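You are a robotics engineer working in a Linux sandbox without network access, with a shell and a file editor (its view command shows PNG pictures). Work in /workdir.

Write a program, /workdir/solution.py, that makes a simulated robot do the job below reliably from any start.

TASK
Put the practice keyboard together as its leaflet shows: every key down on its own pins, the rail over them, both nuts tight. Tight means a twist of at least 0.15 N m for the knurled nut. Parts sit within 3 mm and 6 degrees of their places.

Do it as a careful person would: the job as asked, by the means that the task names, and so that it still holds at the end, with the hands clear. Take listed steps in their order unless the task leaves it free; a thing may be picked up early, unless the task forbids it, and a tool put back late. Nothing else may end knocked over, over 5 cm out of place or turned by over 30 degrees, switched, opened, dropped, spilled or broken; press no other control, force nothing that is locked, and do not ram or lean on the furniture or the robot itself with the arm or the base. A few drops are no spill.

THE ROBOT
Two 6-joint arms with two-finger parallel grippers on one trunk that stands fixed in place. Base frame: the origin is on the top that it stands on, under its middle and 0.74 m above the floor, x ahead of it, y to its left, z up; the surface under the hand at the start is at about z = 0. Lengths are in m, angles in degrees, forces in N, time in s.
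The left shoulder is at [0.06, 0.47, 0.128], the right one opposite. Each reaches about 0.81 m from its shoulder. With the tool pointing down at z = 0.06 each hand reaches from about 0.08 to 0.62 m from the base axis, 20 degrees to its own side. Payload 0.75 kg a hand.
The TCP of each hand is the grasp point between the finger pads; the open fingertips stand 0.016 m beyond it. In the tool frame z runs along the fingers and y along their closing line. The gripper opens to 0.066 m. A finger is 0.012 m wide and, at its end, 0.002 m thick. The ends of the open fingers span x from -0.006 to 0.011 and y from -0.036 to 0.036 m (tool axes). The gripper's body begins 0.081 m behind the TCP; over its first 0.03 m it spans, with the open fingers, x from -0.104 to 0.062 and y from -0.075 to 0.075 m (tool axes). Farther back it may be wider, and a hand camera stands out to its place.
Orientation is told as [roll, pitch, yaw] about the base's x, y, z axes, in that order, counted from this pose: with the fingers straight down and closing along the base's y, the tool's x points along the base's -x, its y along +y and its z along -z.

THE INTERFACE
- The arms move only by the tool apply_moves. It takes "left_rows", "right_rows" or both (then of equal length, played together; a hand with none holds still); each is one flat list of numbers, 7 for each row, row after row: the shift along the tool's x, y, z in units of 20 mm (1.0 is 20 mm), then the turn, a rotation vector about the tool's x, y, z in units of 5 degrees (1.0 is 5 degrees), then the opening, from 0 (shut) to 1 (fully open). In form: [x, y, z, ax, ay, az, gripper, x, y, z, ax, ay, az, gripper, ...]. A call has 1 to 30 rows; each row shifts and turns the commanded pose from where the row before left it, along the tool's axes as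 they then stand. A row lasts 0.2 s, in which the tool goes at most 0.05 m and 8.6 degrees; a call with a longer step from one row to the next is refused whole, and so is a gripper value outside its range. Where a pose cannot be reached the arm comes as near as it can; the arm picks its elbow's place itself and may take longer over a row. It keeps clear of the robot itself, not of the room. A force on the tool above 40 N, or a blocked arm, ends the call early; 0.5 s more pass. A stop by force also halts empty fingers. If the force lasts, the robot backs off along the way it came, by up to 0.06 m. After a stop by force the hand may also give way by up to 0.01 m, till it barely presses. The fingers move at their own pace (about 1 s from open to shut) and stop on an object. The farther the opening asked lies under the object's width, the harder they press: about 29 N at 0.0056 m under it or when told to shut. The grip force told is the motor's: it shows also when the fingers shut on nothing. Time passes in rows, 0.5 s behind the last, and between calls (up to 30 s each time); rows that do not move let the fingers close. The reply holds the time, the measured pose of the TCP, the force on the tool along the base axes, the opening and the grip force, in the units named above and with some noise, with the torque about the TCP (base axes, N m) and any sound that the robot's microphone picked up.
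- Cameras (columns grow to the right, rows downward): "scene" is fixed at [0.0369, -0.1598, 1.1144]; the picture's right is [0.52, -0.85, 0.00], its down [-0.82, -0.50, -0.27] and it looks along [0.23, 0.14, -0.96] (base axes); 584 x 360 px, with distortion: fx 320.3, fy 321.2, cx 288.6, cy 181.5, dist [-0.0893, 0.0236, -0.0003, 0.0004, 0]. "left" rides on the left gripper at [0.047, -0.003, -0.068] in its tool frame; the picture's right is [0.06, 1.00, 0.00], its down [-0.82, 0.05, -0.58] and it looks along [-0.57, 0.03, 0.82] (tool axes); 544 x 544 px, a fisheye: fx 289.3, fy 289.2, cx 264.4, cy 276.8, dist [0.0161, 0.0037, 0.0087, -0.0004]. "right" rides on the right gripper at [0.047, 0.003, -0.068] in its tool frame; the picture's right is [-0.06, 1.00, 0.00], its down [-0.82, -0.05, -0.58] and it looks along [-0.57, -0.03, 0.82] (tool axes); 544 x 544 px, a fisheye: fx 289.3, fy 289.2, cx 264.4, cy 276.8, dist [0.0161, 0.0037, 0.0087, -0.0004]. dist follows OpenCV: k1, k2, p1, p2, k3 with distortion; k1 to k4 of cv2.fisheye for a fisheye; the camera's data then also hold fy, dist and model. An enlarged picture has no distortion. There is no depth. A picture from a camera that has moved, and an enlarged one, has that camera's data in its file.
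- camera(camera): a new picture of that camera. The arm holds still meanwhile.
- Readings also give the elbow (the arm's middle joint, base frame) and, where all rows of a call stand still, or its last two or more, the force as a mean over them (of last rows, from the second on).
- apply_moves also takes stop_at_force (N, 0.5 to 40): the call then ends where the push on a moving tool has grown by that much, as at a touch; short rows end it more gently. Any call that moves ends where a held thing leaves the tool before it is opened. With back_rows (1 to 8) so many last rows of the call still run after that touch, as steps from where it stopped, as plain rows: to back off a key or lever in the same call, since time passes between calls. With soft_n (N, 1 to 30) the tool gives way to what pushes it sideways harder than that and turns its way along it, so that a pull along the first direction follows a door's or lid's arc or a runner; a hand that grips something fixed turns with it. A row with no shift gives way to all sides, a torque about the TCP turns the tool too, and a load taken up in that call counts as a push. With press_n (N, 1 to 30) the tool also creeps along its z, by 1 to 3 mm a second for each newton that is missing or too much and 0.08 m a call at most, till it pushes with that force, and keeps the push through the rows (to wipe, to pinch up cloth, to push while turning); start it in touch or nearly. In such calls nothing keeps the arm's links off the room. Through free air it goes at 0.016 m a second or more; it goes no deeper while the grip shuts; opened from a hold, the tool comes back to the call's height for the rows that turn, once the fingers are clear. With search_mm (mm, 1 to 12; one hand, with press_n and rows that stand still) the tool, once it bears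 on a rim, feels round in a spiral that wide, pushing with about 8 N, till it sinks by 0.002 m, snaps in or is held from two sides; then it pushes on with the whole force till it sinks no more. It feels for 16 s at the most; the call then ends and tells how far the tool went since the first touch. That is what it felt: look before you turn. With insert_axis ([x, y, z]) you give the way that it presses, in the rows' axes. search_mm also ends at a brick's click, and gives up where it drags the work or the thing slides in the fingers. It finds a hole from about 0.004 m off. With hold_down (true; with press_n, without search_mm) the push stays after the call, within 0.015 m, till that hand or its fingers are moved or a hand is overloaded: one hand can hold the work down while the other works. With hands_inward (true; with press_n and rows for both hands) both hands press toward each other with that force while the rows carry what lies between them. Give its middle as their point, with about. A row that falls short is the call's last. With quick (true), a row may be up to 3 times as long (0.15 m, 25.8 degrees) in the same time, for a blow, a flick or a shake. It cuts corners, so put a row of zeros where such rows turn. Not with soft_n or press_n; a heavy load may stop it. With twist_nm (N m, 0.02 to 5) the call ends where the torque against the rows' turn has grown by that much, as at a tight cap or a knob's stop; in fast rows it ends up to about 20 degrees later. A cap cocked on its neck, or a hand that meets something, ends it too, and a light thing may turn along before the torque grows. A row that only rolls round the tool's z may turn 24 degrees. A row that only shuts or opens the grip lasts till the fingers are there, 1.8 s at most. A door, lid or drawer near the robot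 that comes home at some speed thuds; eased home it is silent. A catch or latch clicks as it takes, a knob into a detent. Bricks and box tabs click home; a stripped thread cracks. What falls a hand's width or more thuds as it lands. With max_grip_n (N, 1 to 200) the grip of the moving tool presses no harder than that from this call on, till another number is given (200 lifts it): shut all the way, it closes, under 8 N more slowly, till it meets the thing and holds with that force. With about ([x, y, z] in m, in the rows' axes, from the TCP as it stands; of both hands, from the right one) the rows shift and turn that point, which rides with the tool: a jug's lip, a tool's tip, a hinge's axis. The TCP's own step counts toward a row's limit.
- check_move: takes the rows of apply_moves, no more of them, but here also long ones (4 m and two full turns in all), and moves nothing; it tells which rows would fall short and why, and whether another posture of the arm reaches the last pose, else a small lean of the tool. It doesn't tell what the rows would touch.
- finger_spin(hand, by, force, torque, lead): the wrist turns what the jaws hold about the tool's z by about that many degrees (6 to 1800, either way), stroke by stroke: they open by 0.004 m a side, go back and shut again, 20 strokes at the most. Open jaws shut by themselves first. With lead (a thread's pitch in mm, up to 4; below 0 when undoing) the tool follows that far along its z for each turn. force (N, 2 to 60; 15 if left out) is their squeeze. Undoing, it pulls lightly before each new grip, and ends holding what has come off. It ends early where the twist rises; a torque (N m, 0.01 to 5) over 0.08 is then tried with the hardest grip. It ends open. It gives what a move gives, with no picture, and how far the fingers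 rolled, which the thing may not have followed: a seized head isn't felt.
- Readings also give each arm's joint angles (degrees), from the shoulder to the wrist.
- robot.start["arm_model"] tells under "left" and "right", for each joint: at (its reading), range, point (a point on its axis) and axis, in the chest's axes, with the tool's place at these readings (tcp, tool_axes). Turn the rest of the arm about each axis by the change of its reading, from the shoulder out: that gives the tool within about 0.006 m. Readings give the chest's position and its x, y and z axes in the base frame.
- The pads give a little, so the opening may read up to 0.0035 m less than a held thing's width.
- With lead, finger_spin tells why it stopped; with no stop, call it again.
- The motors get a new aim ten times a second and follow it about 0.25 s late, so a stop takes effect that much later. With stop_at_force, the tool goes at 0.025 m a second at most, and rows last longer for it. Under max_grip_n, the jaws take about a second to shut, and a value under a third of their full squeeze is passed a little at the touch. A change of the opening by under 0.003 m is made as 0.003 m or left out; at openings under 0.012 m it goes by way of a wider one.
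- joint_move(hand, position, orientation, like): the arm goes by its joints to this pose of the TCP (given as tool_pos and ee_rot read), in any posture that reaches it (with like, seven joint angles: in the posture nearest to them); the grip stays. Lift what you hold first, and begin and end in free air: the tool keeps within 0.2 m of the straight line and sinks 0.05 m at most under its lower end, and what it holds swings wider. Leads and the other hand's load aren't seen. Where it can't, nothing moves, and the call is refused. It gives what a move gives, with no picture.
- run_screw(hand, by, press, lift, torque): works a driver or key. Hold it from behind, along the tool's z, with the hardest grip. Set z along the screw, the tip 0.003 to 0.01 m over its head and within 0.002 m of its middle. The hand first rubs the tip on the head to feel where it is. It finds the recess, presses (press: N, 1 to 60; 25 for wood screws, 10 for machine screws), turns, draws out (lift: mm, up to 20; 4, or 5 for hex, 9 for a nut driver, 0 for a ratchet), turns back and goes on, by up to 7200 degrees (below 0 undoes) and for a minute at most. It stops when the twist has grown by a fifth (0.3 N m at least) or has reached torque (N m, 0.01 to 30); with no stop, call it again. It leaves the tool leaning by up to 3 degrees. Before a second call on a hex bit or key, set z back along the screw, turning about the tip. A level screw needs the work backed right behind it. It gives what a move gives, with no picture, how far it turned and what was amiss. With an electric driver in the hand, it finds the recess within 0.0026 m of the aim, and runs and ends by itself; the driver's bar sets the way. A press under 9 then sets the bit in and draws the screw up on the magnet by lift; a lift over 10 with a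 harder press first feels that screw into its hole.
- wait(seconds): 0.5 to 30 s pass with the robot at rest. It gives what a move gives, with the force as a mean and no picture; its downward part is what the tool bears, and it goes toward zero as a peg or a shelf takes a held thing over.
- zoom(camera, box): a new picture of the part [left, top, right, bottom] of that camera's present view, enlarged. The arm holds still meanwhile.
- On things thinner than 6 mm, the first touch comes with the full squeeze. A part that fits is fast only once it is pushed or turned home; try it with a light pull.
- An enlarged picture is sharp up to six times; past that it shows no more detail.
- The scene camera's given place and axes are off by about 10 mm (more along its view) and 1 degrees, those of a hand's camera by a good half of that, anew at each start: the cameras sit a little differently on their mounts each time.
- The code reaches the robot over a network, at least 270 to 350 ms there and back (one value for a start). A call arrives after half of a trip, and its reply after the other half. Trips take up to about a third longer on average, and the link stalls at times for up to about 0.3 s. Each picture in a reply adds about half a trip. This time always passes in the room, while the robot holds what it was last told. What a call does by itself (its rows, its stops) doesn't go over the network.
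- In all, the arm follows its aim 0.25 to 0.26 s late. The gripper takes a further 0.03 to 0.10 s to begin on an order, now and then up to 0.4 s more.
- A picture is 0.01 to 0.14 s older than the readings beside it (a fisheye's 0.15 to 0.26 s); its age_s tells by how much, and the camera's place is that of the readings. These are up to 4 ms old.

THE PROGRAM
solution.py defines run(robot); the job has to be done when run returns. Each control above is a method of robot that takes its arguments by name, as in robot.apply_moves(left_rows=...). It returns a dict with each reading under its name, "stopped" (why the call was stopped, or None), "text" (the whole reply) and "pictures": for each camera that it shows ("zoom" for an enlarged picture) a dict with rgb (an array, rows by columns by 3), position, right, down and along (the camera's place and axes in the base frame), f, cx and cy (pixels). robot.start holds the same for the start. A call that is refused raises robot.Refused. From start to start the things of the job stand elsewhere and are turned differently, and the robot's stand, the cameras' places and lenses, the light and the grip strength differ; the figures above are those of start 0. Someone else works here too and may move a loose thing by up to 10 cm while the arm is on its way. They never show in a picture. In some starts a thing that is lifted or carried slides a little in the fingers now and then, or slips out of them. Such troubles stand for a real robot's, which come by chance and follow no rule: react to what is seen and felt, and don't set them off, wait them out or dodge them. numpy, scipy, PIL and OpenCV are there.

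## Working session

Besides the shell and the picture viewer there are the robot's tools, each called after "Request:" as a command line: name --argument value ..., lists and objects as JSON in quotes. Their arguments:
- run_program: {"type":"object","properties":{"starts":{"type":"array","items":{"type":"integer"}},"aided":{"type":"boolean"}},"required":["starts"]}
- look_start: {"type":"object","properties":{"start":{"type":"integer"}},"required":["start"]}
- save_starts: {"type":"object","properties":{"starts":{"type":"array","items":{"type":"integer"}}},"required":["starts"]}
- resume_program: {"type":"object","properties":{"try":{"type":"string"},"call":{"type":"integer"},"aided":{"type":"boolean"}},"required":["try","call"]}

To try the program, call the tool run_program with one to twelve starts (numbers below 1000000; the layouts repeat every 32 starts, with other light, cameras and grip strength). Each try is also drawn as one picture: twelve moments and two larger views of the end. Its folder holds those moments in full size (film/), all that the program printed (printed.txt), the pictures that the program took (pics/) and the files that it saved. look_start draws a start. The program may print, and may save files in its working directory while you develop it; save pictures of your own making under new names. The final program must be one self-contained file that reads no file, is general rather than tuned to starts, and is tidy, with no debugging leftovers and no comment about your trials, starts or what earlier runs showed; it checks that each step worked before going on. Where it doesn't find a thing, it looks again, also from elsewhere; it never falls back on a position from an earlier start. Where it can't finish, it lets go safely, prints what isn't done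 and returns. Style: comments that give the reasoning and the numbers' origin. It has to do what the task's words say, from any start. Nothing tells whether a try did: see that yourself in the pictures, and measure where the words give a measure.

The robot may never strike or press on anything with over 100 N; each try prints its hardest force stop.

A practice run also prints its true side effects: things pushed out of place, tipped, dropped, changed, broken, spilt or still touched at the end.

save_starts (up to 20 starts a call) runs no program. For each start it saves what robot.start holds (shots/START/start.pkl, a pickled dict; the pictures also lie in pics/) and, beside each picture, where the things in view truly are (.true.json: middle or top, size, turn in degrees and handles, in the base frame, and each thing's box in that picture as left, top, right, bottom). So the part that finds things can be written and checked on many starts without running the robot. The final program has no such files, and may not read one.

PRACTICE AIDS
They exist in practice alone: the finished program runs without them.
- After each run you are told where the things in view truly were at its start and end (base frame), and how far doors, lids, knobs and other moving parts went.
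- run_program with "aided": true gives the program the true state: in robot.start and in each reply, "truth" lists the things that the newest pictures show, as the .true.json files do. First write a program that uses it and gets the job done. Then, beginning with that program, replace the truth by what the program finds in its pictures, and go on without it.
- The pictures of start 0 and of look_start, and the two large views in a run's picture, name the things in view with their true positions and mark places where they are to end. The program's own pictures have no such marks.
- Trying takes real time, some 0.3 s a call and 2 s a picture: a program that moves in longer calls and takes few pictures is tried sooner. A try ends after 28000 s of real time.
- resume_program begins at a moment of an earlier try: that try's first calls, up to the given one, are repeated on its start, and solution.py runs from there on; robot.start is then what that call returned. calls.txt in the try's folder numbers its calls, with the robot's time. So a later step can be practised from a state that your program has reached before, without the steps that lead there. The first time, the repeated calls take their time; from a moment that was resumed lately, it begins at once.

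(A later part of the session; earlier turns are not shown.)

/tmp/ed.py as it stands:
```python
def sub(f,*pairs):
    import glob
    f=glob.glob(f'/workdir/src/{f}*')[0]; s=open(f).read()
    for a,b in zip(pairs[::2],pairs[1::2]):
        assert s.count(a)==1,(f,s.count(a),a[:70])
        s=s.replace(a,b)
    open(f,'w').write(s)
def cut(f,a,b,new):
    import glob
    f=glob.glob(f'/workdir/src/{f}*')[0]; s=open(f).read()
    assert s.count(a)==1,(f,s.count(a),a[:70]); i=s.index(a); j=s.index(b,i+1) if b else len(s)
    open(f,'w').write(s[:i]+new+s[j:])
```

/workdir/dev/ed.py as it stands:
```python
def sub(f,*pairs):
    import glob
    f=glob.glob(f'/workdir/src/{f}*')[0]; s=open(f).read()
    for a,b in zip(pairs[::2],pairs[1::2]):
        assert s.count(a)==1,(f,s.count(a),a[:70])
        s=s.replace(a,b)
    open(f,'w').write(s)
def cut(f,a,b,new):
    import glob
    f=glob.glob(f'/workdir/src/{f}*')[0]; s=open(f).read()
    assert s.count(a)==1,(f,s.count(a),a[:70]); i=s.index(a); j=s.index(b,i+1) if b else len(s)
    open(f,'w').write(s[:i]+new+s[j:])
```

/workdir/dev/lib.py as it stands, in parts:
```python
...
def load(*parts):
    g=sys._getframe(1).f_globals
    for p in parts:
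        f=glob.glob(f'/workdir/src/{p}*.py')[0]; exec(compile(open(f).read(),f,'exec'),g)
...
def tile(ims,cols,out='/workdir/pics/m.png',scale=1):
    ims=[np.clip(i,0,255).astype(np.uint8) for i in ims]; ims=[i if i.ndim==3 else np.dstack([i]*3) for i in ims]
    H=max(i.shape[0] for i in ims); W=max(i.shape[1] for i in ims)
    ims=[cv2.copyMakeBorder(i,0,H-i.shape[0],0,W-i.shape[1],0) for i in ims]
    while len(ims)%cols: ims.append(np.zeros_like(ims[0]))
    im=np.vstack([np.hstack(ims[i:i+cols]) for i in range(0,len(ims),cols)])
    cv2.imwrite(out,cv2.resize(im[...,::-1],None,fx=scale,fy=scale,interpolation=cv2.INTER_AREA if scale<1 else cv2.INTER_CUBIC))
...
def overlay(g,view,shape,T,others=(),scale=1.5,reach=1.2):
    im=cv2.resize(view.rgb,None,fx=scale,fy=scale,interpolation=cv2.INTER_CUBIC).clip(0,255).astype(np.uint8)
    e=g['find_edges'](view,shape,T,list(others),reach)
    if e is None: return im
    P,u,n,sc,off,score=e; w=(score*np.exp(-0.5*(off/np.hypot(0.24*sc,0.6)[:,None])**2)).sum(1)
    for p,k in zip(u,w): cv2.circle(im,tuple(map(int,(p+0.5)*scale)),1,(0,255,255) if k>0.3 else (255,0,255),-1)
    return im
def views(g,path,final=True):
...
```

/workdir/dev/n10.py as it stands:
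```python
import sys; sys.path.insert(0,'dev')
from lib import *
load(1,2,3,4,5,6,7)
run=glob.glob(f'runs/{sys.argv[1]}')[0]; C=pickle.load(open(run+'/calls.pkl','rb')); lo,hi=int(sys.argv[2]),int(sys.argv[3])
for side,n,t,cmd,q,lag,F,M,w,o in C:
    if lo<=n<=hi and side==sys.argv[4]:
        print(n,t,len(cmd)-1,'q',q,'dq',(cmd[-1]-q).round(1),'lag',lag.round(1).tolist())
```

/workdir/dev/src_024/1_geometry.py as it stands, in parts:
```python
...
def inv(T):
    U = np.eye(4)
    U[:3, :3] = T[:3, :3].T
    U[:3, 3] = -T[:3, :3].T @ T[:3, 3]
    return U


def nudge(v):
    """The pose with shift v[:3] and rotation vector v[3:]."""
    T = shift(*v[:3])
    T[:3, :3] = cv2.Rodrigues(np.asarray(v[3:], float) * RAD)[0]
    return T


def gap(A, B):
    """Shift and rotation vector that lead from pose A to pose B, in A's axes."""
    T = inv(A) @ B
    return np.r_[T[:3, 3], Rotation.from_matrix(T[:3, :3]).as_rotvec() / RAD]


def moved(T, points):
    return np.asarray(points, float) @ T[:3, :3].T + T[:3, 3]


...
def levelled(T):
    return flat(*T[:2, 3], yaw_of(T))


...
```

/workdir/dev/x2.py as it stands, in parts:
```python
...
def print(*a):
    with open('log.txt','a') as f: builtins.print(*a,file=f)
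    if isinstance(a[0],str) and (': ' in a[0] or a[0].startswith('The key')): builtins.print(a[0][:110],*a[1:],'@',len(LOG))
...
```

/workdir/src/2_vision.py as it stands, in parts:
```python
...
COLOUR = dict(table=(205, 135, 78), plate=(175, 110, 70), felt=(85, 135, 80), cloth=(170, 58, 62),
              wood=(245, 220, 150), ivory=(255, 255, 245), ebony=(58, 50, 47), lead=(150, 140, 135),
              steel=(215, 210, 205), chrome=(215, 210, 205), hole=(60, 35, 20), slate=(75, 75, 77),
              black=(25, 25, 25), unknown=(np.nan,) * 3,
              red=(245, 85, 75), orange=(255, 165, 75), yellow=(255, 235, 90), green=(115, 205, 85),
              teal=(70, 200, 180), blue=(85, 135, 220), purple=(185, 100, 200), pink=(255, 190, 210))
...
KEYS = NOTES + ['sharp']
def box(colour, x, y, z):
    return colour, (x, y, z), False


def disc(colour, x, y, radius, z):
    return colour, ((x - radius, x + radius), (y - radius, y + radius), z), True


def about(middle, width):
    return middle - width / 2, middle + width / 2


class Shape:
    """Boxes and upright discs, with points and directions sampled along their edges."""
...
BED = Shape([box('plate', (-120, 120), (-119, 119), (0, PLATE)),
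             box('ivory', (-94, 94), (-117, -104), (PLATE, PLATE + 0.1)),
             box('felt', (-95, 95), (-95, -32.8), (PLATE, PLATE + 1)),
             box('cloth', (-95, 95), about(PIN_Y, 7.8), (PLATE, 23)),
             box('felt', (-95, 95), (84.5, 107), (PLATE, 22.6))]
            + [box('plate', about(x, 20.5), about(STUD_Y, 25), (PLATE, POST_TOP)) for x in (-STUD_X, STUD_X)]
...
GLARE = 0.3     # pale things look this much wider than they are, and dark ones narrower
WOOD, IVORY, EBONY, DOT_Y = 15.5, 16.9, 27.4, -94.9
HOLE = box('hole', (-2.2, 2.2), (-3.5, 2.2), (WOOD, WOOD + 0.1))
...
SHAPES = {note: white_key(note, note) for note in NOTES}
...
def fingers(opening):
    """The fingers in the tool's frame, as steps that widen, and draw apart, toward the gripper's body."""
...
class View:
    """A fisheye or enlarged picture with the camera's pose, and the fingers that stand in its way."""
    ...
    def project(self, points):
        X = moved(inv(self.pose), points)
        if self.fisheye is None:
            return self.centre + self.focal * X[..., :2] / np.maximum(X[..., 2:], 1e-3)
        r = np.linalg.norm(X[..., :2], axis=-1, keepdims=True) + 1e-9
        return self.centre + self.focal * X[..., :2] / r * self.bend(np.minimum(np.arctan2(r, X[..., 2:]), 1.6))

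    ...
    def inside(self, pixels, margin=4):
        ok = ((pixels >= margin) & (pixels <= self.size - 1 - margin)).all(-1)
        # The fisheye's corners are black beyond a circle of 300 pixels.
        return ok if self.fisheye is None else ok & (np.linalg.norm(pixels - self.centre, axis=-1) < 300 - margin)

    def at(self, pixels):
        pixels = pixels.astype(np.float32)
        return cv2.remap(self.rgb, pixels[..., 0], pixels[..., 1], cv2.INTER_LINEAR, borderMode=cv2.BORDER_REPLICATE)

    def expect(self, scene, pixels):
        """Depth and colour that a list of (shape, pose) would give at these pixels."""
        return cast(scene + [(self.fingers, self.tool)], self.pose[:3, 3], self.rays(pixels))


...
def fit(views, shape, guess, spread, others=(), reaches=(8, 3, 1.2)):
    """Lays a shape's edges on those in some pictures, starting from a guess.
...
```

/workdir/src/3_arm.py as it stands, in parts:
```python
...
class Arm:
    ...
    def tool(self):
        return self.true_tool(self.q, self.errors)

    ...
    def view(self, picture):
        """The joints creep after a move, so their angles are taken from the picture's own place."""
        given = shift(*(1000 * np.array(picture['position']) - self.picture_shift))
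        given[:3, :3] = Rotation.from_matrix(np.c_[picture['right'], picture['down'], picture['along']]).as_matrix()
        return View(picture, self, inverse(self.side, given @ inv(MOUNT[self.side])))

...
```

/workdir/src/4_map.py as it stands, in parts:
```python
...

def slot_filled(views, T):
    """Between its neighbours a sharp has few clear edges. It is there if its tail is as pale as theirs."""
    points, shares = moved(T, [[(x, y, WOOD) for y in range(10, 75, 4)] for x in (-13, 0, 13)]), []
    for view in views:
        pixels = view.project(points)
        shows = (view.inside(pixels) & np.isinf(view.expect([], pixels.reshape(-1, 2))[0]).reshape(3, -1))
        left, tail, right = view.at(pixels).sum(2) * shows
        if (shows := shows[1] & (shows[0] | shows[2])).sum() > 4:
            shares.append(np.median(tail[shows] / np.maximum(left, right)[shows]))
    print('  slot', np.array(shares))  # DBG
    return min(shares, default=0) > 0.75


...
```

View /workdir/pics/m.png

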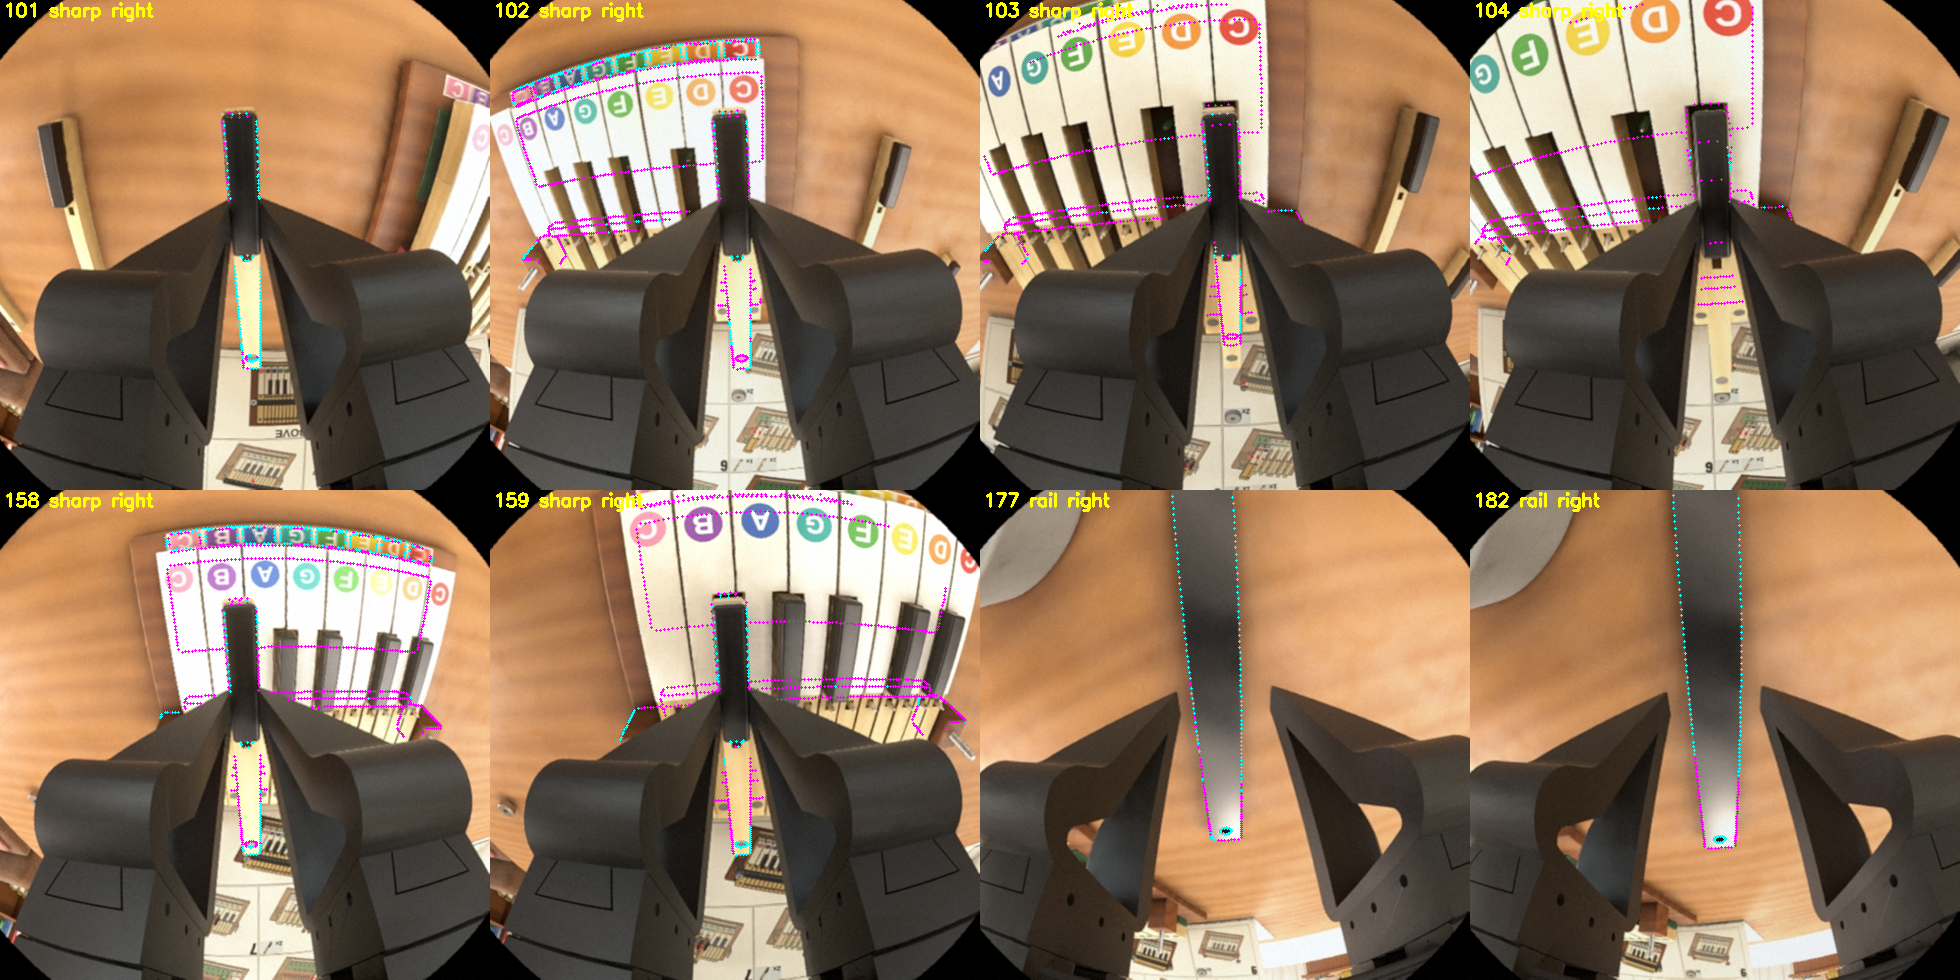

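```bash
cd /workdir; cat > dev/n14.py <<'E'
# collect the in-hand looks of keys
import sys; sys.path.insert(0,'dev')
from lib import *
import re
load(1,2,3,4,5,6,7)
out=[]
for run in sorted(glob.glob('runs/027*')+glob.glob('runs/024*')+glob.glob('runs/023*')):
    try: A,V=views(globals(),run,final=False); S=pickle.load(open(run+'/states.pkl','rb'))
    except Exception as e: print(run,e); continue
    seq=None
    for l in open(run+'/log.txt'):
        if l.startswith('  width'): seq=[]; out.append((run,seq))
        m=re.match(r'  held (\d+) (\S+) (\d+) \[(.*)\]',l)
        if m and seq is not None:
            v=V[int(m[1])]; F=dict(v.log['fits']); B=F.pop('bed',None); (k,T),=F.items(); st=[s for s in S if s['n']<=v.n][-1]
            if k not in KEYS: continue
            B=levelled(B) if B is not None else st['bed']; g=np.array(m[4].split(),float)
            sc=[('bed',B)]+[(a,B@c) for a,b,c in st['parts'] if c is not None]
            seq.append(dict(n=v.n,kind=k,T=T,prior=T@inv(nudge(g)),q=float(m[2]),scene=sc,jpg=cv2.imencode('.jpg',v.rgb.astype(np.uint8),[1,95,cv2.IMWRITE_JPEG_SAMPLING_FACTOR,cv2.IMWRITE_JPEG_SAMPLING_FACTOR_444])[1],d=dict(focal=v.focal,centre=v.centre,fisheye=v.fisheye,pose=v.pose,tool=v.tool,size=v.size,width=v.log['width'])))
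    del V
out=[o for o in out if o[1]]; pickle.dump(out,open('dev/holds.pkl','wb')); print(len(out),sum(len(s) for _,s in out))
E
OMP_NUM_THREADS=1 python3 dev/n14.py
cat > dev/n15.py <<'E'
import sys; sys.path.insert(0,'dev')
from lib import *
load(1,2,3,4,5,6,7)
H=pickle.load(open('dev/holds.pkl','rb'))
def mk(c):
    v=View.__new__(View); v.__dict__.update(c['d']); v.rgb=cv2.imdecode(c['jpg'],1).astype(np.float32); v.fingers=fingers(c['d']['width']); return v
def drift(a,b,shape,pose):
    """lengthwise pixel shift of the front and the rear of the key between two pictures"""
    res=[]
    x=shape.box[1,0].mean()
    for lo,hi,x,z in ((-110,-80,x,IVORY) if shape is not SHAPES['sharp'] else (-30,-30,0,0),(-16,8,0,WOOD),(72,96,0,WOOD)):
        if lo==hi: continue
        P=np.array([[(x+dx,y,z) for y in np.arange(lo,hi,.25)] for dx in (-2,-1,0,1,2)])
        u=a.project(moved(a.tool@pose,P)); 
        if not a.inside(u).all() or np.isfinite(a.expect([],u[2])[0]).mean()>.3: res.append((np.nan,0)); continue
        pa,pb=(np.diff(cv2.GaussianBlur(np.log(v.at(u).mean(0)+10)[None],(0,0),3)[0],axis=0) for v in (a,b))
        s=cv2.matchTemplate(pb[None].astype(np.float32),pa[None,12:-12].astype(np.float32),cv2.TM_CCORR_NORMED)[0]
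        res.append(((s.argmax()-12)/4,s.max()))
    return np.array(res)
if __name__=='__main__':
    n=0; still=[]
    for run,seq in H:
        V=[mk(c) for c in seq]
        for i in range(1,len(seq)):
            a,b=seq[i-1],seq[i]; d=drift(V[i-1],V[i],SHAPES[b['kind']],inv(V[0].tool)@seq[0]['T']); g=gap(b['prior'],b['T']); n+=1
            ok=np.nanmax(abs(d[:,0]))<=0.5 and d[np.isfinite(d[:,0]),1].min()>0.7
            if ok: still.append([b['kind']=='sharp',*g])
            if (not ok and i<3) or ok and abs(g[1:4]).max()>2: print(run[5:],b['n'],i,b['kind'],b['q'],'STILL' if ok else '',d.round(2).tolist(),g[1:4].round(1))
    still=np.array(still); print(n,len(still),[still[still[:,0]==k,1:].std(0) for k in (0,1)])
E
OMP_NUM_THREADS=1 python3 dev/n15.py 2>/dev/null > /tmp/o.txt; wc -l /tmp/o.txt; head -50 /tmp/o.txt | cut -c1-130; tail -1 /tmp/o.txt
```

```text
runs/023_start99 [Errno 2] No such file or directory: 'runs/023_start99/states.pkl'
278 985
77 /tmp/o.txt
023_start101 67 1 teal 0.91  [[nan, 0.0], [0.25, 0.65], [0.25, 0.98]] [-0.3  0.   0.2]
023_start102 45 1 pink 0.85  [[nan, 0.0], [-0.25, 0.93], [1.5, 0.69]] [-1.2 -1.2 -4.5]
023_start102 49 1 sharp 0.9  [[-1.25, 0.98], [3.0, 0.0]] [-1.2 -1.6 -3.1]
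023_start103 59 2 yellow 0.95  [[nan, 0.0], [0.5, 0.95], [3.0, -0.13]] [0.8 1.1 2.9]
023_start103 119 2 sharp 0.35  [[-3.0, 0.88], [2.5, 0.88]] [0.7 2.2 0.1]
023_start103 120 3 sharp 0.78 STILL [[0.0, 1.0], [-0.5, 0.82]] [-4.4 -1.3 -5.1]
023_start103 141 1 sharp 0.88  [[-1.75, 0.88], [0.0, 0.97]] [ 0.   0.  -0.1]
023_start104 57 1 yellow 0.71  [[nan, 0.0], [-1.0, 0.98], [3.0, 0.01]] [-0.5 -1.2 -2.4]
023_start104 102 1 pink 0.24  [[nan, 0.0], [0.25, 0.8], [-0.75, 0.54]] [ 0.  -0.1 -0. ]
023_start104 106 1 pink 0.95  [[nan, 0.0], [nan, 0.0], [3.0, 0.33]] [ 0.3 -0.2 -0. ]
023_start104 110 1 pink 0.86  [[nan, 0.0], [2.5, 0.45], [-1.25, 0.67]] [-0.3  0.1  0. ]
023_start104 112 2 pink 0.91  [[nan, 0.0], [2.5, 0.3], [-0.25, 0.67]] [ 0.5 -0.2  0.1]
023_start104 119 1 pink 0.85  [[nan, 0.0], [-0.75, 0.41], [3.0, 0.62]] [-0.8  0.2  0. ]
023_start104 121 2 pink 0.9  [[nan, 0.0], [-1.75, 0.22], [3.0, 0.82]] [-0.6 -0.1  0.2]
023_start104 128 1 pink 0.43  [[nan, 0.0], [-0.25, 0.67], [0.75, 0.42]] [-0.1  0.1  0.3]
023_start104 132 1 pink 0.77  [[nan, 0.0], [-0.75, 0.88], [-0.75, 0.58]] [-1.2 -0.1  0.2]
023_start105 83 1 teal 0.75  [[nan, 0.0], [0.0, 0.99], [-1.0, 0.96]] [-0.2  0.3 -0.2]
023_start105 148 1 sharp 0.55  [[3.0, 0.83], [0.0, 0.99]] [-0.2  0.1 -0.1]
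023_start105 150 3 sharp 0.65 STILL [[0.0, 0.99], [0.0, 0.99]] [ 2.  -1.9  0.6]
023_start107 122 1 sharp 0.81 STILL [[0.25, 0.93], [0.0, 0.99]] [ 2.1 -1.  -0.1]
023_start107 129 1 sharp 0.79  [[-3.0, 0.77], [3.0, 0.05]] [ 0.8 -1.1 -4. ]
023_start107 137 1 sharp 0.83  [[-3.0, 0.79], [3.0, 0.01]] [-1.4 -1.4 -3.1]
023_start107 141 1 sharp 0.8  [[-3.0, 0.89], [0.0, 1.0]] [ 1.8  0.  -0.8]
023_start124 39 1 red 0.91  [[nan, 0.0], [0.0, 0.99], [3.0, 0.19]] [-0.  -0.2 -0.1]
023_start124 52 1 orange 0.95  [[nan, 0.0], [0.0, 0.99], [0.75, 0.83]] [ 0.1  0.2 -0.1]
023_start124 66 1 green 0.98  [[nan, 0.0], [0.0, 0.99], [0.25, 0.22]] [-0.1 -0.3 -0.1]
023_start124 80 1 blue 0.96  [[nan, 0.0], [-0.25, 0.98], [0.75, 0.84]] [-0.1  0.1 -0. ]
023_start124 87 1 purple 0.96  [[nan, 0.0], [-0.25, 0.99], [3.0, 0.37]] [-0.   0.1 -0. ]
023_start124 95 2 pink 0.91  [[nan, 0.0], [0.0, 1.0], [0.75, 0.88]] [0.1 0.2 0.4]
023_start124 108 1 sharp 0.63  [[-0.25, 0.9], [3.0, 0.31]] [ 0.5 -0.7 -0.1]
023_start97 39 1 red 0.92  [[nan, 0.0], [0.25, 0.83], [-1.25, 0.67]] [ 0.   0.2 -0.2]
023_start97 46 1 orange 0.78  [[nan, 0.0], [0.0, 0.96], [-1.75, 0.52]] [ 0.   0.2 -0.2]
023_start97 47 2 orange 0.83  [[nan, 0.0], [0.0, 1.0], [2.5, 0.7]] [ 0.1  0.2 -0.2]
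023_start98 51 1 orange 0.99  [[nan, 0.0], [-0.25, 0.92], [1.0, 0.85]] [-0.1  0.  -0. ]
023_start98 120 3 sharp 0.7 STILL [[0.0, 0.99], [0.0, 1.0]] [-3.1  1.2 -6.3]
023_start98 121 4 sharp 0.53 STILL [[0.0, 0.96], [0.0, 1.0]] [1.1 3.4 3.6]
024_start130 58 2 yellow 0.63  [[nan, 0.0], [0.0, 1.0], [0.75, 0.99]] [ 0.1 -0.   0.1]
024_start133 39 1 red 0.93  [[nan, 0.0], [-0.25, 0.98], [1.0, 0.72]] [-0.3  0.2  0.1]
024_start133 60 1 green 0.96  [[nan, 0.0], [-0.25, 0.98], [1.25, 0.64]] [-0.1  0.2  0. ]
024_start139 57 1 yellow 0.95  [[nan, 0.0], [-0.5, 0.89], [2.0, 0.49]] [-1.5 -0.9 -4.1]
024_start139 83 2 blue 0.89  [[nan, 0.0], [-1.25, 0.95], [1.75, -0.0]] [-0.6 -1.8 -2.7]
024_start139 117 1 sharp 0.59  [[-3.0, 0.94], [0.75, 0.4]] [ 1.3 -0.6 -4.3]
024_start139 118 2 sharp 0.79 STILL [[0.0, 1.0], [0.0, 0.98]] [-1.2 -0.4 -2. ]
024_start139 119 3 sharp 0.73 STILL [[0.0, 1.0], [0.0, 1.0]] [-2.7  0.6  0.5]
024_start139 124 1 sharp 0.6  [[-2.75, 0.89], [3.0, 0.36]] [ -3.9   0.3 -10.6]
024_start139 125 2 sharp 0.85  [[0.75, 0.97], [0.0, 0.98]] [0.2 0.7 5.1]
024_start143 39 1 red 0.93  [[nan, 0.0], [-0.25, 0.98], [1.0, 0.74]] [-0.   0.1  0. ]
024_start145 39 1 red 0.9  [[nan, 0.0], [0.0, 0.99], [1.25, 0.53]] [ 0.  -0.1  0. ]
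024_start145 43 1 red 0.86  [[nan, 0.0], [0.0, 0.99], [-0.75, 0.72]] [0.1 0.2 0.2]
024_start145 44 2 red 0.89  [[nan, 0.0], [0.0, 1.0], [0.5, 0.68]] [-0.  -0.2 -0.1]
707 577 [array([0.07, 0.13, 0.17, 0.1 , 0.07, 0.07]), array([0.12, 0.96, 0.74, 1.23, 0.1 , 0.14])]
```

```bash
cd /workdir; cat > dev/n16.py <<'E'
import sys; sys.path.insert(0,'dev')
exec(open('dev/n15.py').read().split("if __name__")[0])
G=np.array([[q[0]['q'],*gap(q[0]['prior'],q[0]['T'])] for r,q in H if q[0]['kind']=='sharp']); print(len(G),np.median(G,0),1.48*np.median(abs(G-np.median(G,0)),0))
G=np.array([[q[0]['q'],*gap(q[0]['prior'],q[0]['T'])] for r,q in H if q[0]['kind']!='sharp']); print(len(G),np.median(G,0),1.48*np.median(abs(G-np.median(G,0)),0))
ims=[]
for r,q in [h for h in H if h[1][0]['kind']=='sharp'][::14][:6]:
    c=q[0]; v=mk(c); T,qq,*_=fit([v],SHAPES['sharp'],c['T'],(1,3,2,3,.5,.5),[],(3,1.2)); im=overlay(globals(),v,SHAPES['sharp'],T,[],3)
    u=(v.project(moved(T,[0,-60,15]))*3).astype(int); y0=max(0,u[1]-40); ims.append(np.hstack([cv2.resize(v.rgb,None,fx=3,fy=3,interpolation=cv2.INTER_CUBIC)[y0:y0+950,u[0]-70:u[0]+90],im[y0:y0+950,u[0]-70:u[0]+90]]))
tile(ims,6)
E
OMP_NUM_THREADS=1 python3 dev/n16.py
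```

```text
93 [ 0.84 -0.21  0.11  0.78 -0.01 -0.1  -0.11] [0.12 0.25 0.65 0.64 0.28 0.12 0.37]
185 [ 0.94 -0.01  0.24  0.37  0.12 -0.   -0.01] [0.06 0.25 0.52 0.53 0.3  0.04 0.37]
```

View /workdir/pics/m.png

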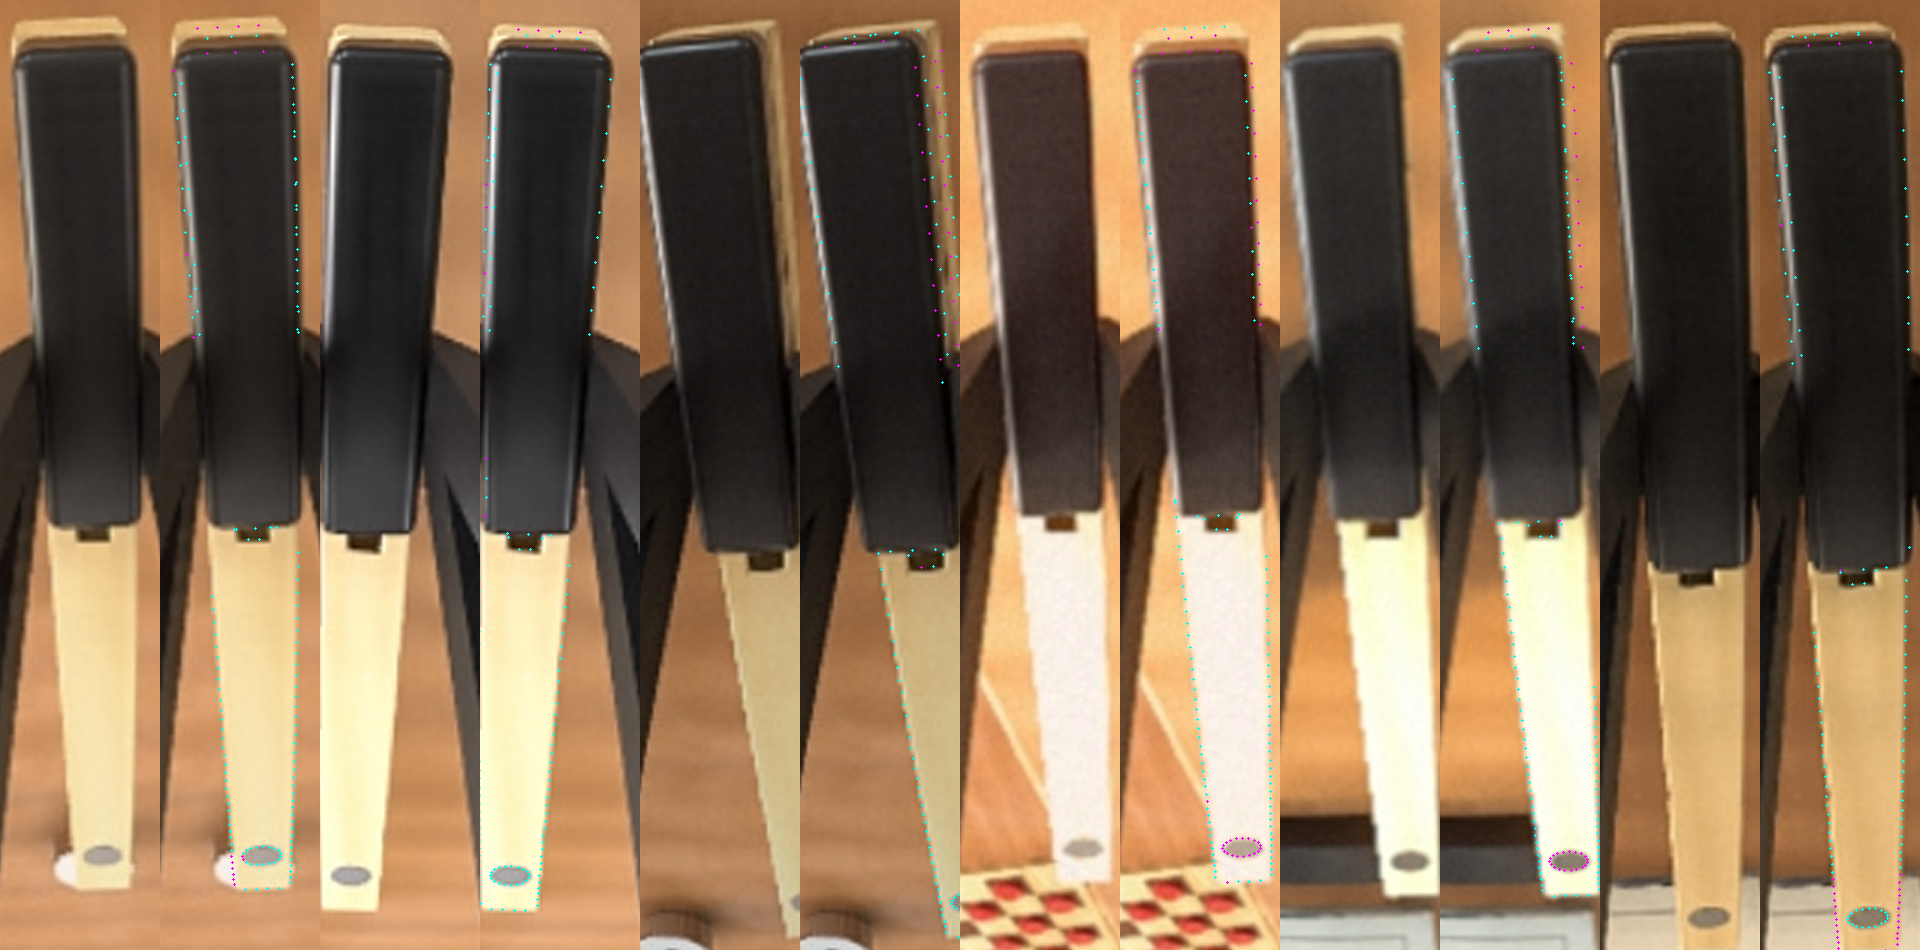

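```bash
cd /workdir; python3 - <<'E'
import sys; sys.path.insert(0,'dev')
from ed import *
sub(4,'''def slot_filled(views, T):''','''def unmoved(before, view, T):
    """Whether a held key at T shows its hole and its lead within 0.5 mm of where an earlier picture did.

    The camera rides with the hand, so unlike the key's outline this doesn't depend on what lies behind it.
    """
    for middle in (-4, 84):
        pixels = view.project(moved(T, [[(x, middle + y, WOOD) for y in np.arange(-12, 12, 0.25)] for x in range(-2, 3)]))
        old, new = (np.diff(cv2.blur(v.at(pixels).mean((0, 2))[None], (5, 1))) for v in (before, view))
        score = cv2.matchTemplate(new, old[:, 12:-12], cv2.TM_CCORR_NORMED)[0]
        if abs(score.argmax() - 12) > 2 or score.max() < 0.8 or not view.inside(pixels).all():
            return False
    return True


def slot_filled(views, T):''')
E
cat > dev/n16.py <<'E'
import sys; sys.path.insert(0,'dev')
exec(open('dev/n15.py').read().split("if __name__")[0])
S=[]; tot={}
for r,q in H:
    V=[mk(c) for c in q]; P=inv(V[0].tool)@q[0]['T']; u=[unmoved(V[0],v,v.tool@P) for v in V[1:4]]
    tot.setdefault(q[0]['kind']=='sharp',[]).extend(u)
    if q[0]['kind']=='sharp' and len(q)>2 and all(u[:2]): S.append(q[:3])
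    bad=[(c['n'],gap(v.tool@P,c['T'])[1:4].round(1).tolist()) for c,v,k in zip(q[1:],V[1:],u) if k and abs(gap(v.tool@P,c['T'])[1:4]).max()>0.9]
    if bad and q[0]['kind']!='sharp': print(r,bad)
print({k:(len(v),np.mean(v)) for k,v in tot.items()},len(S)); S=S[::2]
def sharp(wf=-60,ef=-60.6,er=-9.3,ew=9.6,lead=None,lr=3.8):
    if lead: COLOUR['lead']=lead
    return Shape([box('wood', about(0, 11.5 + GLARE), (wf, 99.6), (0, WOOD)),box('ebony', about(0, ew), (ef, er), (WOOD, EBONY)),disc('lead', 0, 84.7, lr, (WOOD, WOOD + 0.1)), HOLE])
for kw in eval(sys.argv[1]):
    sh=sharp(**kw); A=[];B=[]
    for q in S:
        V=[mk(c) for c in q]; sc=lambda c:[(BED if k=='bed' else SHAPES[k],T) for k,T in c['scene']]
        T,qq,*_=fit(V[:1],sh,q[0]['prior'],(1,3,2,3,.5,.5),sc(q[0]),(6,2.5,1.2)); A.append([qq,*gap(q[0]['prior'],T)[1:4]]); P=inv(V[0].tool)@T
        for c,v in zip(q[1:],V[1:]):
            U,qq,*_=fit([v],sh,v.tool@P,(1,3,2,3,.5,.5),sc(c),(6,2.5,1.2)); B.append([qq,*gap(v.tool@P,U)[1:4]])
    print(kw,'first',np.mean(A,0),np.std(A,0)[1:],'later',np.mean(B,0),np.std(B,0)[1:],flush=True)
E
OMP_NUM_THREADS=1 python3 dev/n16.py "[{},dict(wf=-62,ef=-59.5),dict(wf=-61,ef=-59),dict(wf=-62,ef=-60.6),dict(wf=-61,ef=-60),dict(wf=-61,ef=-60,ew=10),dict(wf=-61,ef=-60,lr=4.2),dict(wf=-61,ef=-60,lead=(150,138,115))]" 2>/dev/null
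```

```text
runs/023_start108 [(66, [1.1, -0.5, -0.0])]
{False: (462, np.float64(0.7402597402597403)), True: (198, np.float64(0.7121212121212122))} 40
{} first [0.82 1.7  1.42 0.57] [1.51 0.97 0.51] later [ 0.65 -0.02  0.18 -0.11] [0.65 0.58 0.24]
{'wf': -62, 'ef': -59.5} first [0.79 1.45 1.61 0.55] [0.96 1.23 0.44] later [ 0.64 -0.23  0.36 -0.15] [0.68 0.59 0.2 ]
{'wf': -61, 'ef': -59} first [0.79 0.74 2.11 0.46] [0.9  0.98 0.62] later [ 0.63 -0.31  0.64 -0.31] [0.77 0.66 0.33]
{'wf': -62, 'ef': -60.6} first [0.8  1.39 1.61 0.57] [0.88 1.04 0.38] later [ 0.64  0.11  0.1  -0.09] [0.79 0.69 0.25]
{'wf': -61, 'ef': -60} first [0.8  0.66 2.17 0.45] [0.81 0.92 0.47] later [ 0.64 -0.05  0.41 -0.26] [0.78 0.71 0.3 ]
{'wf': -61, 'ef': -60, 'ew': 10} first [0.8  0.69 2.08 0.5 ] [0.8  0.88 0.51] later [ 0.66  0.03  0.31 -0.22] [0.62 0.57 0.3 ]
{'wf': -61, 'ef': -60, 'lr': 4.2} first [0.79 0.68 2.19 0.42] [0.83 0.92 0.42] later [ 0.64 -0.09  0.45 -0.27] [0.7  0.63 0.25]
{'wf': -61, 'ef': -60, 'lead': (150, 138, 115)} first [0.82 0.67 2.15 0.46] [0.81 0.9  0.48] later [ 0.65 -0.06  0.42 -0.27] [0.79 0.71 0.3 ]
```

```bash
cd /workdir; python3 - <<'E' 2>/dev/null
import sys; sys.path.insert(0,'dev')
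exec(open('dev/n15.py').read().split("if __name__")[0])
H=[(r,q) for r,q in H if '027' in r]
for k in (0,1):
    G=np.array([[q[0]['q'],*gap(q[0]['prior'],q[0]['T'])] for r,q in H if (q[0]['kind']=='sharp')==k]); print(len(G),np.median(G,0),G.std(0))
def sharp(wf=-60,ef=-60.6,er=-9.3,ew=9.6,lead=None,lr=3.8):
    if lead: COLOUR['lead']=lead
    return Shape([box('wood', about(0, 11.5 + GLARE), (wf, 99.6), (0, WOOD)),box('ebony', about(0, ew), (ef, er), (WOOD, EBONY)),disc('lead', 0, 84.7, lr, (WOOD, WOOD + 0.1)), HOLE])
for kw in [{},dict(ew=10),dict(wf=-61,ef=-60,ew=10),dict(wf=-61,ef=-60.6,ew=10),dict(wf=-61,ef=-60.6,ew=10,lead=(150,138,115))]:
  for sp in ((1,3,2,3,.5,.5),(1,.7,.6,3,.5,.5)):
    sh=sharp(**kw); A=[]
    for r,q in H:
        c=q[0]
        if c['kind']!='sharp': continue
        T,qq,*_=fit([mk(c)],sh,c['prior'],sp,[(BED if k=='bed' else SHAPES[k],T) for k,T in c['scene']],(6,2.5,1.2)); A.append([qq,*gap(c['prior'],T)[1:4]])
    print(kw,sp[1],np.median(A,0),np.std(A,0))
E
```

```text
31 [ 0.96 -0.02  0.21  0.37  0.13 -0.01  0.05] [0.06 0.13 0.56 0.81 0.52 0.18 0.3 ]
20 [ 0.8  -0.21  0.01  1.17 -0.12 -0.15  0.01] [0.09 0.18 0.75 0.58 0.42 0.19 0.23]
{} 3 [ 0.8   0.05  1.22 -0.14] [0.09 0.7  0.59 0.42]
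{} 0.7 [0.77 0.22 0.45 0.27] [0.09 0.31 0.22 0.68]
{'ew': 10} 3 [0.81 0.16 0.87 0.08] [0.09 1.11 0.94 0.47]
{'ew': 10} 0.7 [0.8  0.21 0.4  0.29] [0.09 0.33 0.22 0.7 ]
{'wf': -61, 'ef': -60, 'ew': 10} 3 [ 0.81 -0.27  1.13  0.04] [0.09 0.63 0.75 0.36]
{'wf': -61, 'ef': -60, 'ew': 10} 0.7 [0.79 0.03 0.38 0.43] [0.08 0.41 0.19 0.72]
{'wf': -61, 'ef': -60.6, 'ew': 10} 3 [0.83 0.19 0.76 0.06] [0.09 0.65 0.66 0.35]
{'wf': -61, 'ef': -60.6, 'ew': 10} 0.7 [0.82 0.26 0.38 0.23] [0.09 0.37 0.23 0.68]
{'wf': -61, 'ef': -60.6, 'ew': 10, 'lead': (150, 138, 115)} 3 [0.84 0.19 0.82 0.07] [0.09 0.65 0.65 0.35]
{'wf': -61, 'ef': -60.6, 'ew': 10, 'lead': (150, 138, 115)} 0.7 [0.84 0.26 0.38 0.23] [0.09 0.37 0.23 0.68]
```

```bash
cd /workdir; python3 dev/n10.py 027_start130 174 188 right | sed 's/  */ /g;s/\[ /[/g' | cut -c1-190 | awk 'NR<=16 || NR>36' | head -30; grep -n joint_move runs/027_start130/calls.txt
```

```text
176 1327.0 26 q [85.93 41.7 45.6 1.74 92.49 110.3 ] dq [0.3 -1.3 0.9 0. -0.8 0.4] lag [[-0.8, -1.7, -0.1, -0.2, -0.3, -0.6], [-0.0, -0.8, 0.5, 0.2, 0.1, -0.0]]
177 1330.2 8 q [81.48 41.45 61.89 1.91 76.22 105.93] dq [-0.1 -1.7 1.8 -0.2 -1.1 -0. ] lag [[-0.8, -1.7, 0.3, -0.2, -0.3, -0.6], [0.1, -1.0, 0.5, 0.2, -0.3, 0.1]]
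178 1332.8 6 q [81.7 41.53 63.25 2.08 74.96 105.57] dq [0. -1.8 1.1 -0.3 -0.8 0.4] lag [[-0.5, -1.7, 0.3, -0.2, -0.6, -0.4], [0.1, -1.3, 0.9, 0.2, -0.3, 0.1]]
178 1334.8 6 q [81.9 41.54 63.11 2.1 75.16 106.26] dq [0. -2. 1.3 -0.3 -1. -0.1] lag [[-0.3, -1.7, 0.3, -0.2, -0.7, -0.4], [0.1, -1.5, 1.0, 0.2, -0.3, 0.1]]
178 1336.9 6 q [82.13 41.48 62.96 1.79 75.06 105.97] dq [-0.1 -2.1 1.6 -0.3 -1.1 0.2] lag [[-0.2, -1.7, 0.3, -0.2, -0.8, -0.3], [0.1, -1.7, 1.1, 0.2, -0.3, 0.1]]
178 1338.9 6 q [82.12 41.84 64.96 1.8 71.96 106.39] dq [0.2 -1.4 1.4 -0.4 -0.9 0.2] lag [[-0.1, -1.7, 0.3, -0.3, -0.9, -0.3], [0.1, -1.9, 1.3, 0.2, -0.3, 0.1]]
178 1340.0 1 q [82.11 41.92 64.89 1.83 72.04 106.37] dq [0.2 -1.4 1.5 -0.4 -1. 0.3] lag [[-0.1, -1.7, 0.3, -0.3, -0.9, -0.3], [0.1, -1.7, 1.4, 0.2, -0.3, 0.2]]
178 1341.3 1 q [82.12 41.93 65.57 1.81 71.25 106.37] dq [0.2 -1.4 0.8 -0.4 -0.2 0.3] lag [[-0.1, -1.7, 0.3, -0.3, -0.9, -0.3], [0.1, -1.7, 1.4, 0.2, -0.3, 0.2]]
178 1344.2 10 q [82.13 38.98 52.79 1.77 88.23 106.57] dq [0.2 -3.1 0.4 -0.3 -0.3 0.1] lag [[-0.1, -1.7, 0.3, -0.3, -0.9, -0.3], [0.1, -1.7, 1.4, 0.2, -0.3, 0.2]]
178 1350.4 26 q [0.32 -27.32 121.02 1.29 84.97 5.21] dq [-1.2 -0.5 -0.3 0.2 -0.1 -1.1] lag [[-0.1, -2.1, 0.4, -0.3, -0.9, -0.3], [0.1, -1.7, 1.4, 0.2, -0.3, 0.2]]
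181 1395.6 27 q [86.35 42.11 44.27 1.86 92.6 110.66] dq [-0. -2.3 2.7 -0.1 -1.6 0.2] lag [[-0.5, -2.1, 0.1, -0.3, -0.9, -0.6], [0.1, -1.3, 1.4, 0.2, -0.2, 0.2]]
182 1398.7 8 q [81.97 41.45 63.2 1.48 75.25 105.9 ] dq [-0.3 -2.4 1.4 -0.1 -0.8 0. ] lag [[-0.5, -2.1, 0.5, -0.3, -0.9, -0.6], [0.0, -1.7, 1.4, 0.2, -0.6, 0.2]]
183 1401.4 6 q [82. 41.38 63.14 1.46 74.97 105.93] dq [-0.2 -2.3 1.7 -0.1 -1. 0. ] lag [[-0.4, -2.1, 0.5, -0.3, -0.9, -0.3], [0.0, -1.9, 1.4, 0.2, -0.6, 0.2]]
183 1403.5 6 q [82.05 41.32 63.17 1.58 75.38 105.75] dq [-0.1 -2.4 1.8 -0.2 -1.4 0.2] lag [[-0.3, -2.1, 0.5, -0.3, -0.9, -0.3], [0.0, -2.1, 1.5, 0.2, -0.6, 0.2]]
183 1405.5 6 q [82.03 41.31 63.64 1.42 74.74 106.56] dq [-0.1 -2.5 1.4 -0.1 -1. -0.4] lag [[-0.3, -2.1, 0.5, -0.3, -1.1, -0.3], [0.0, -2.2, 1.6, 0.2, -0.6, 0.2]]
183 1407.6 6 q [82.09 41.24 63.5 1.56 74.72 105.88] dq [-0.1 -2.5 1.5 -0.2 -0.9 0.3] lag [[-0.3, -2.1, 0.5, -0.3, -1.1, -0.4], [0.0, -2.3, 1.5, 0.2, -0.6, 0.2]]
359:359 832.3 s joint_move
465:465 1060.7 s joint_move
713:713 1729.6 s joint_move
803:803 1964.4 s joint_move
```

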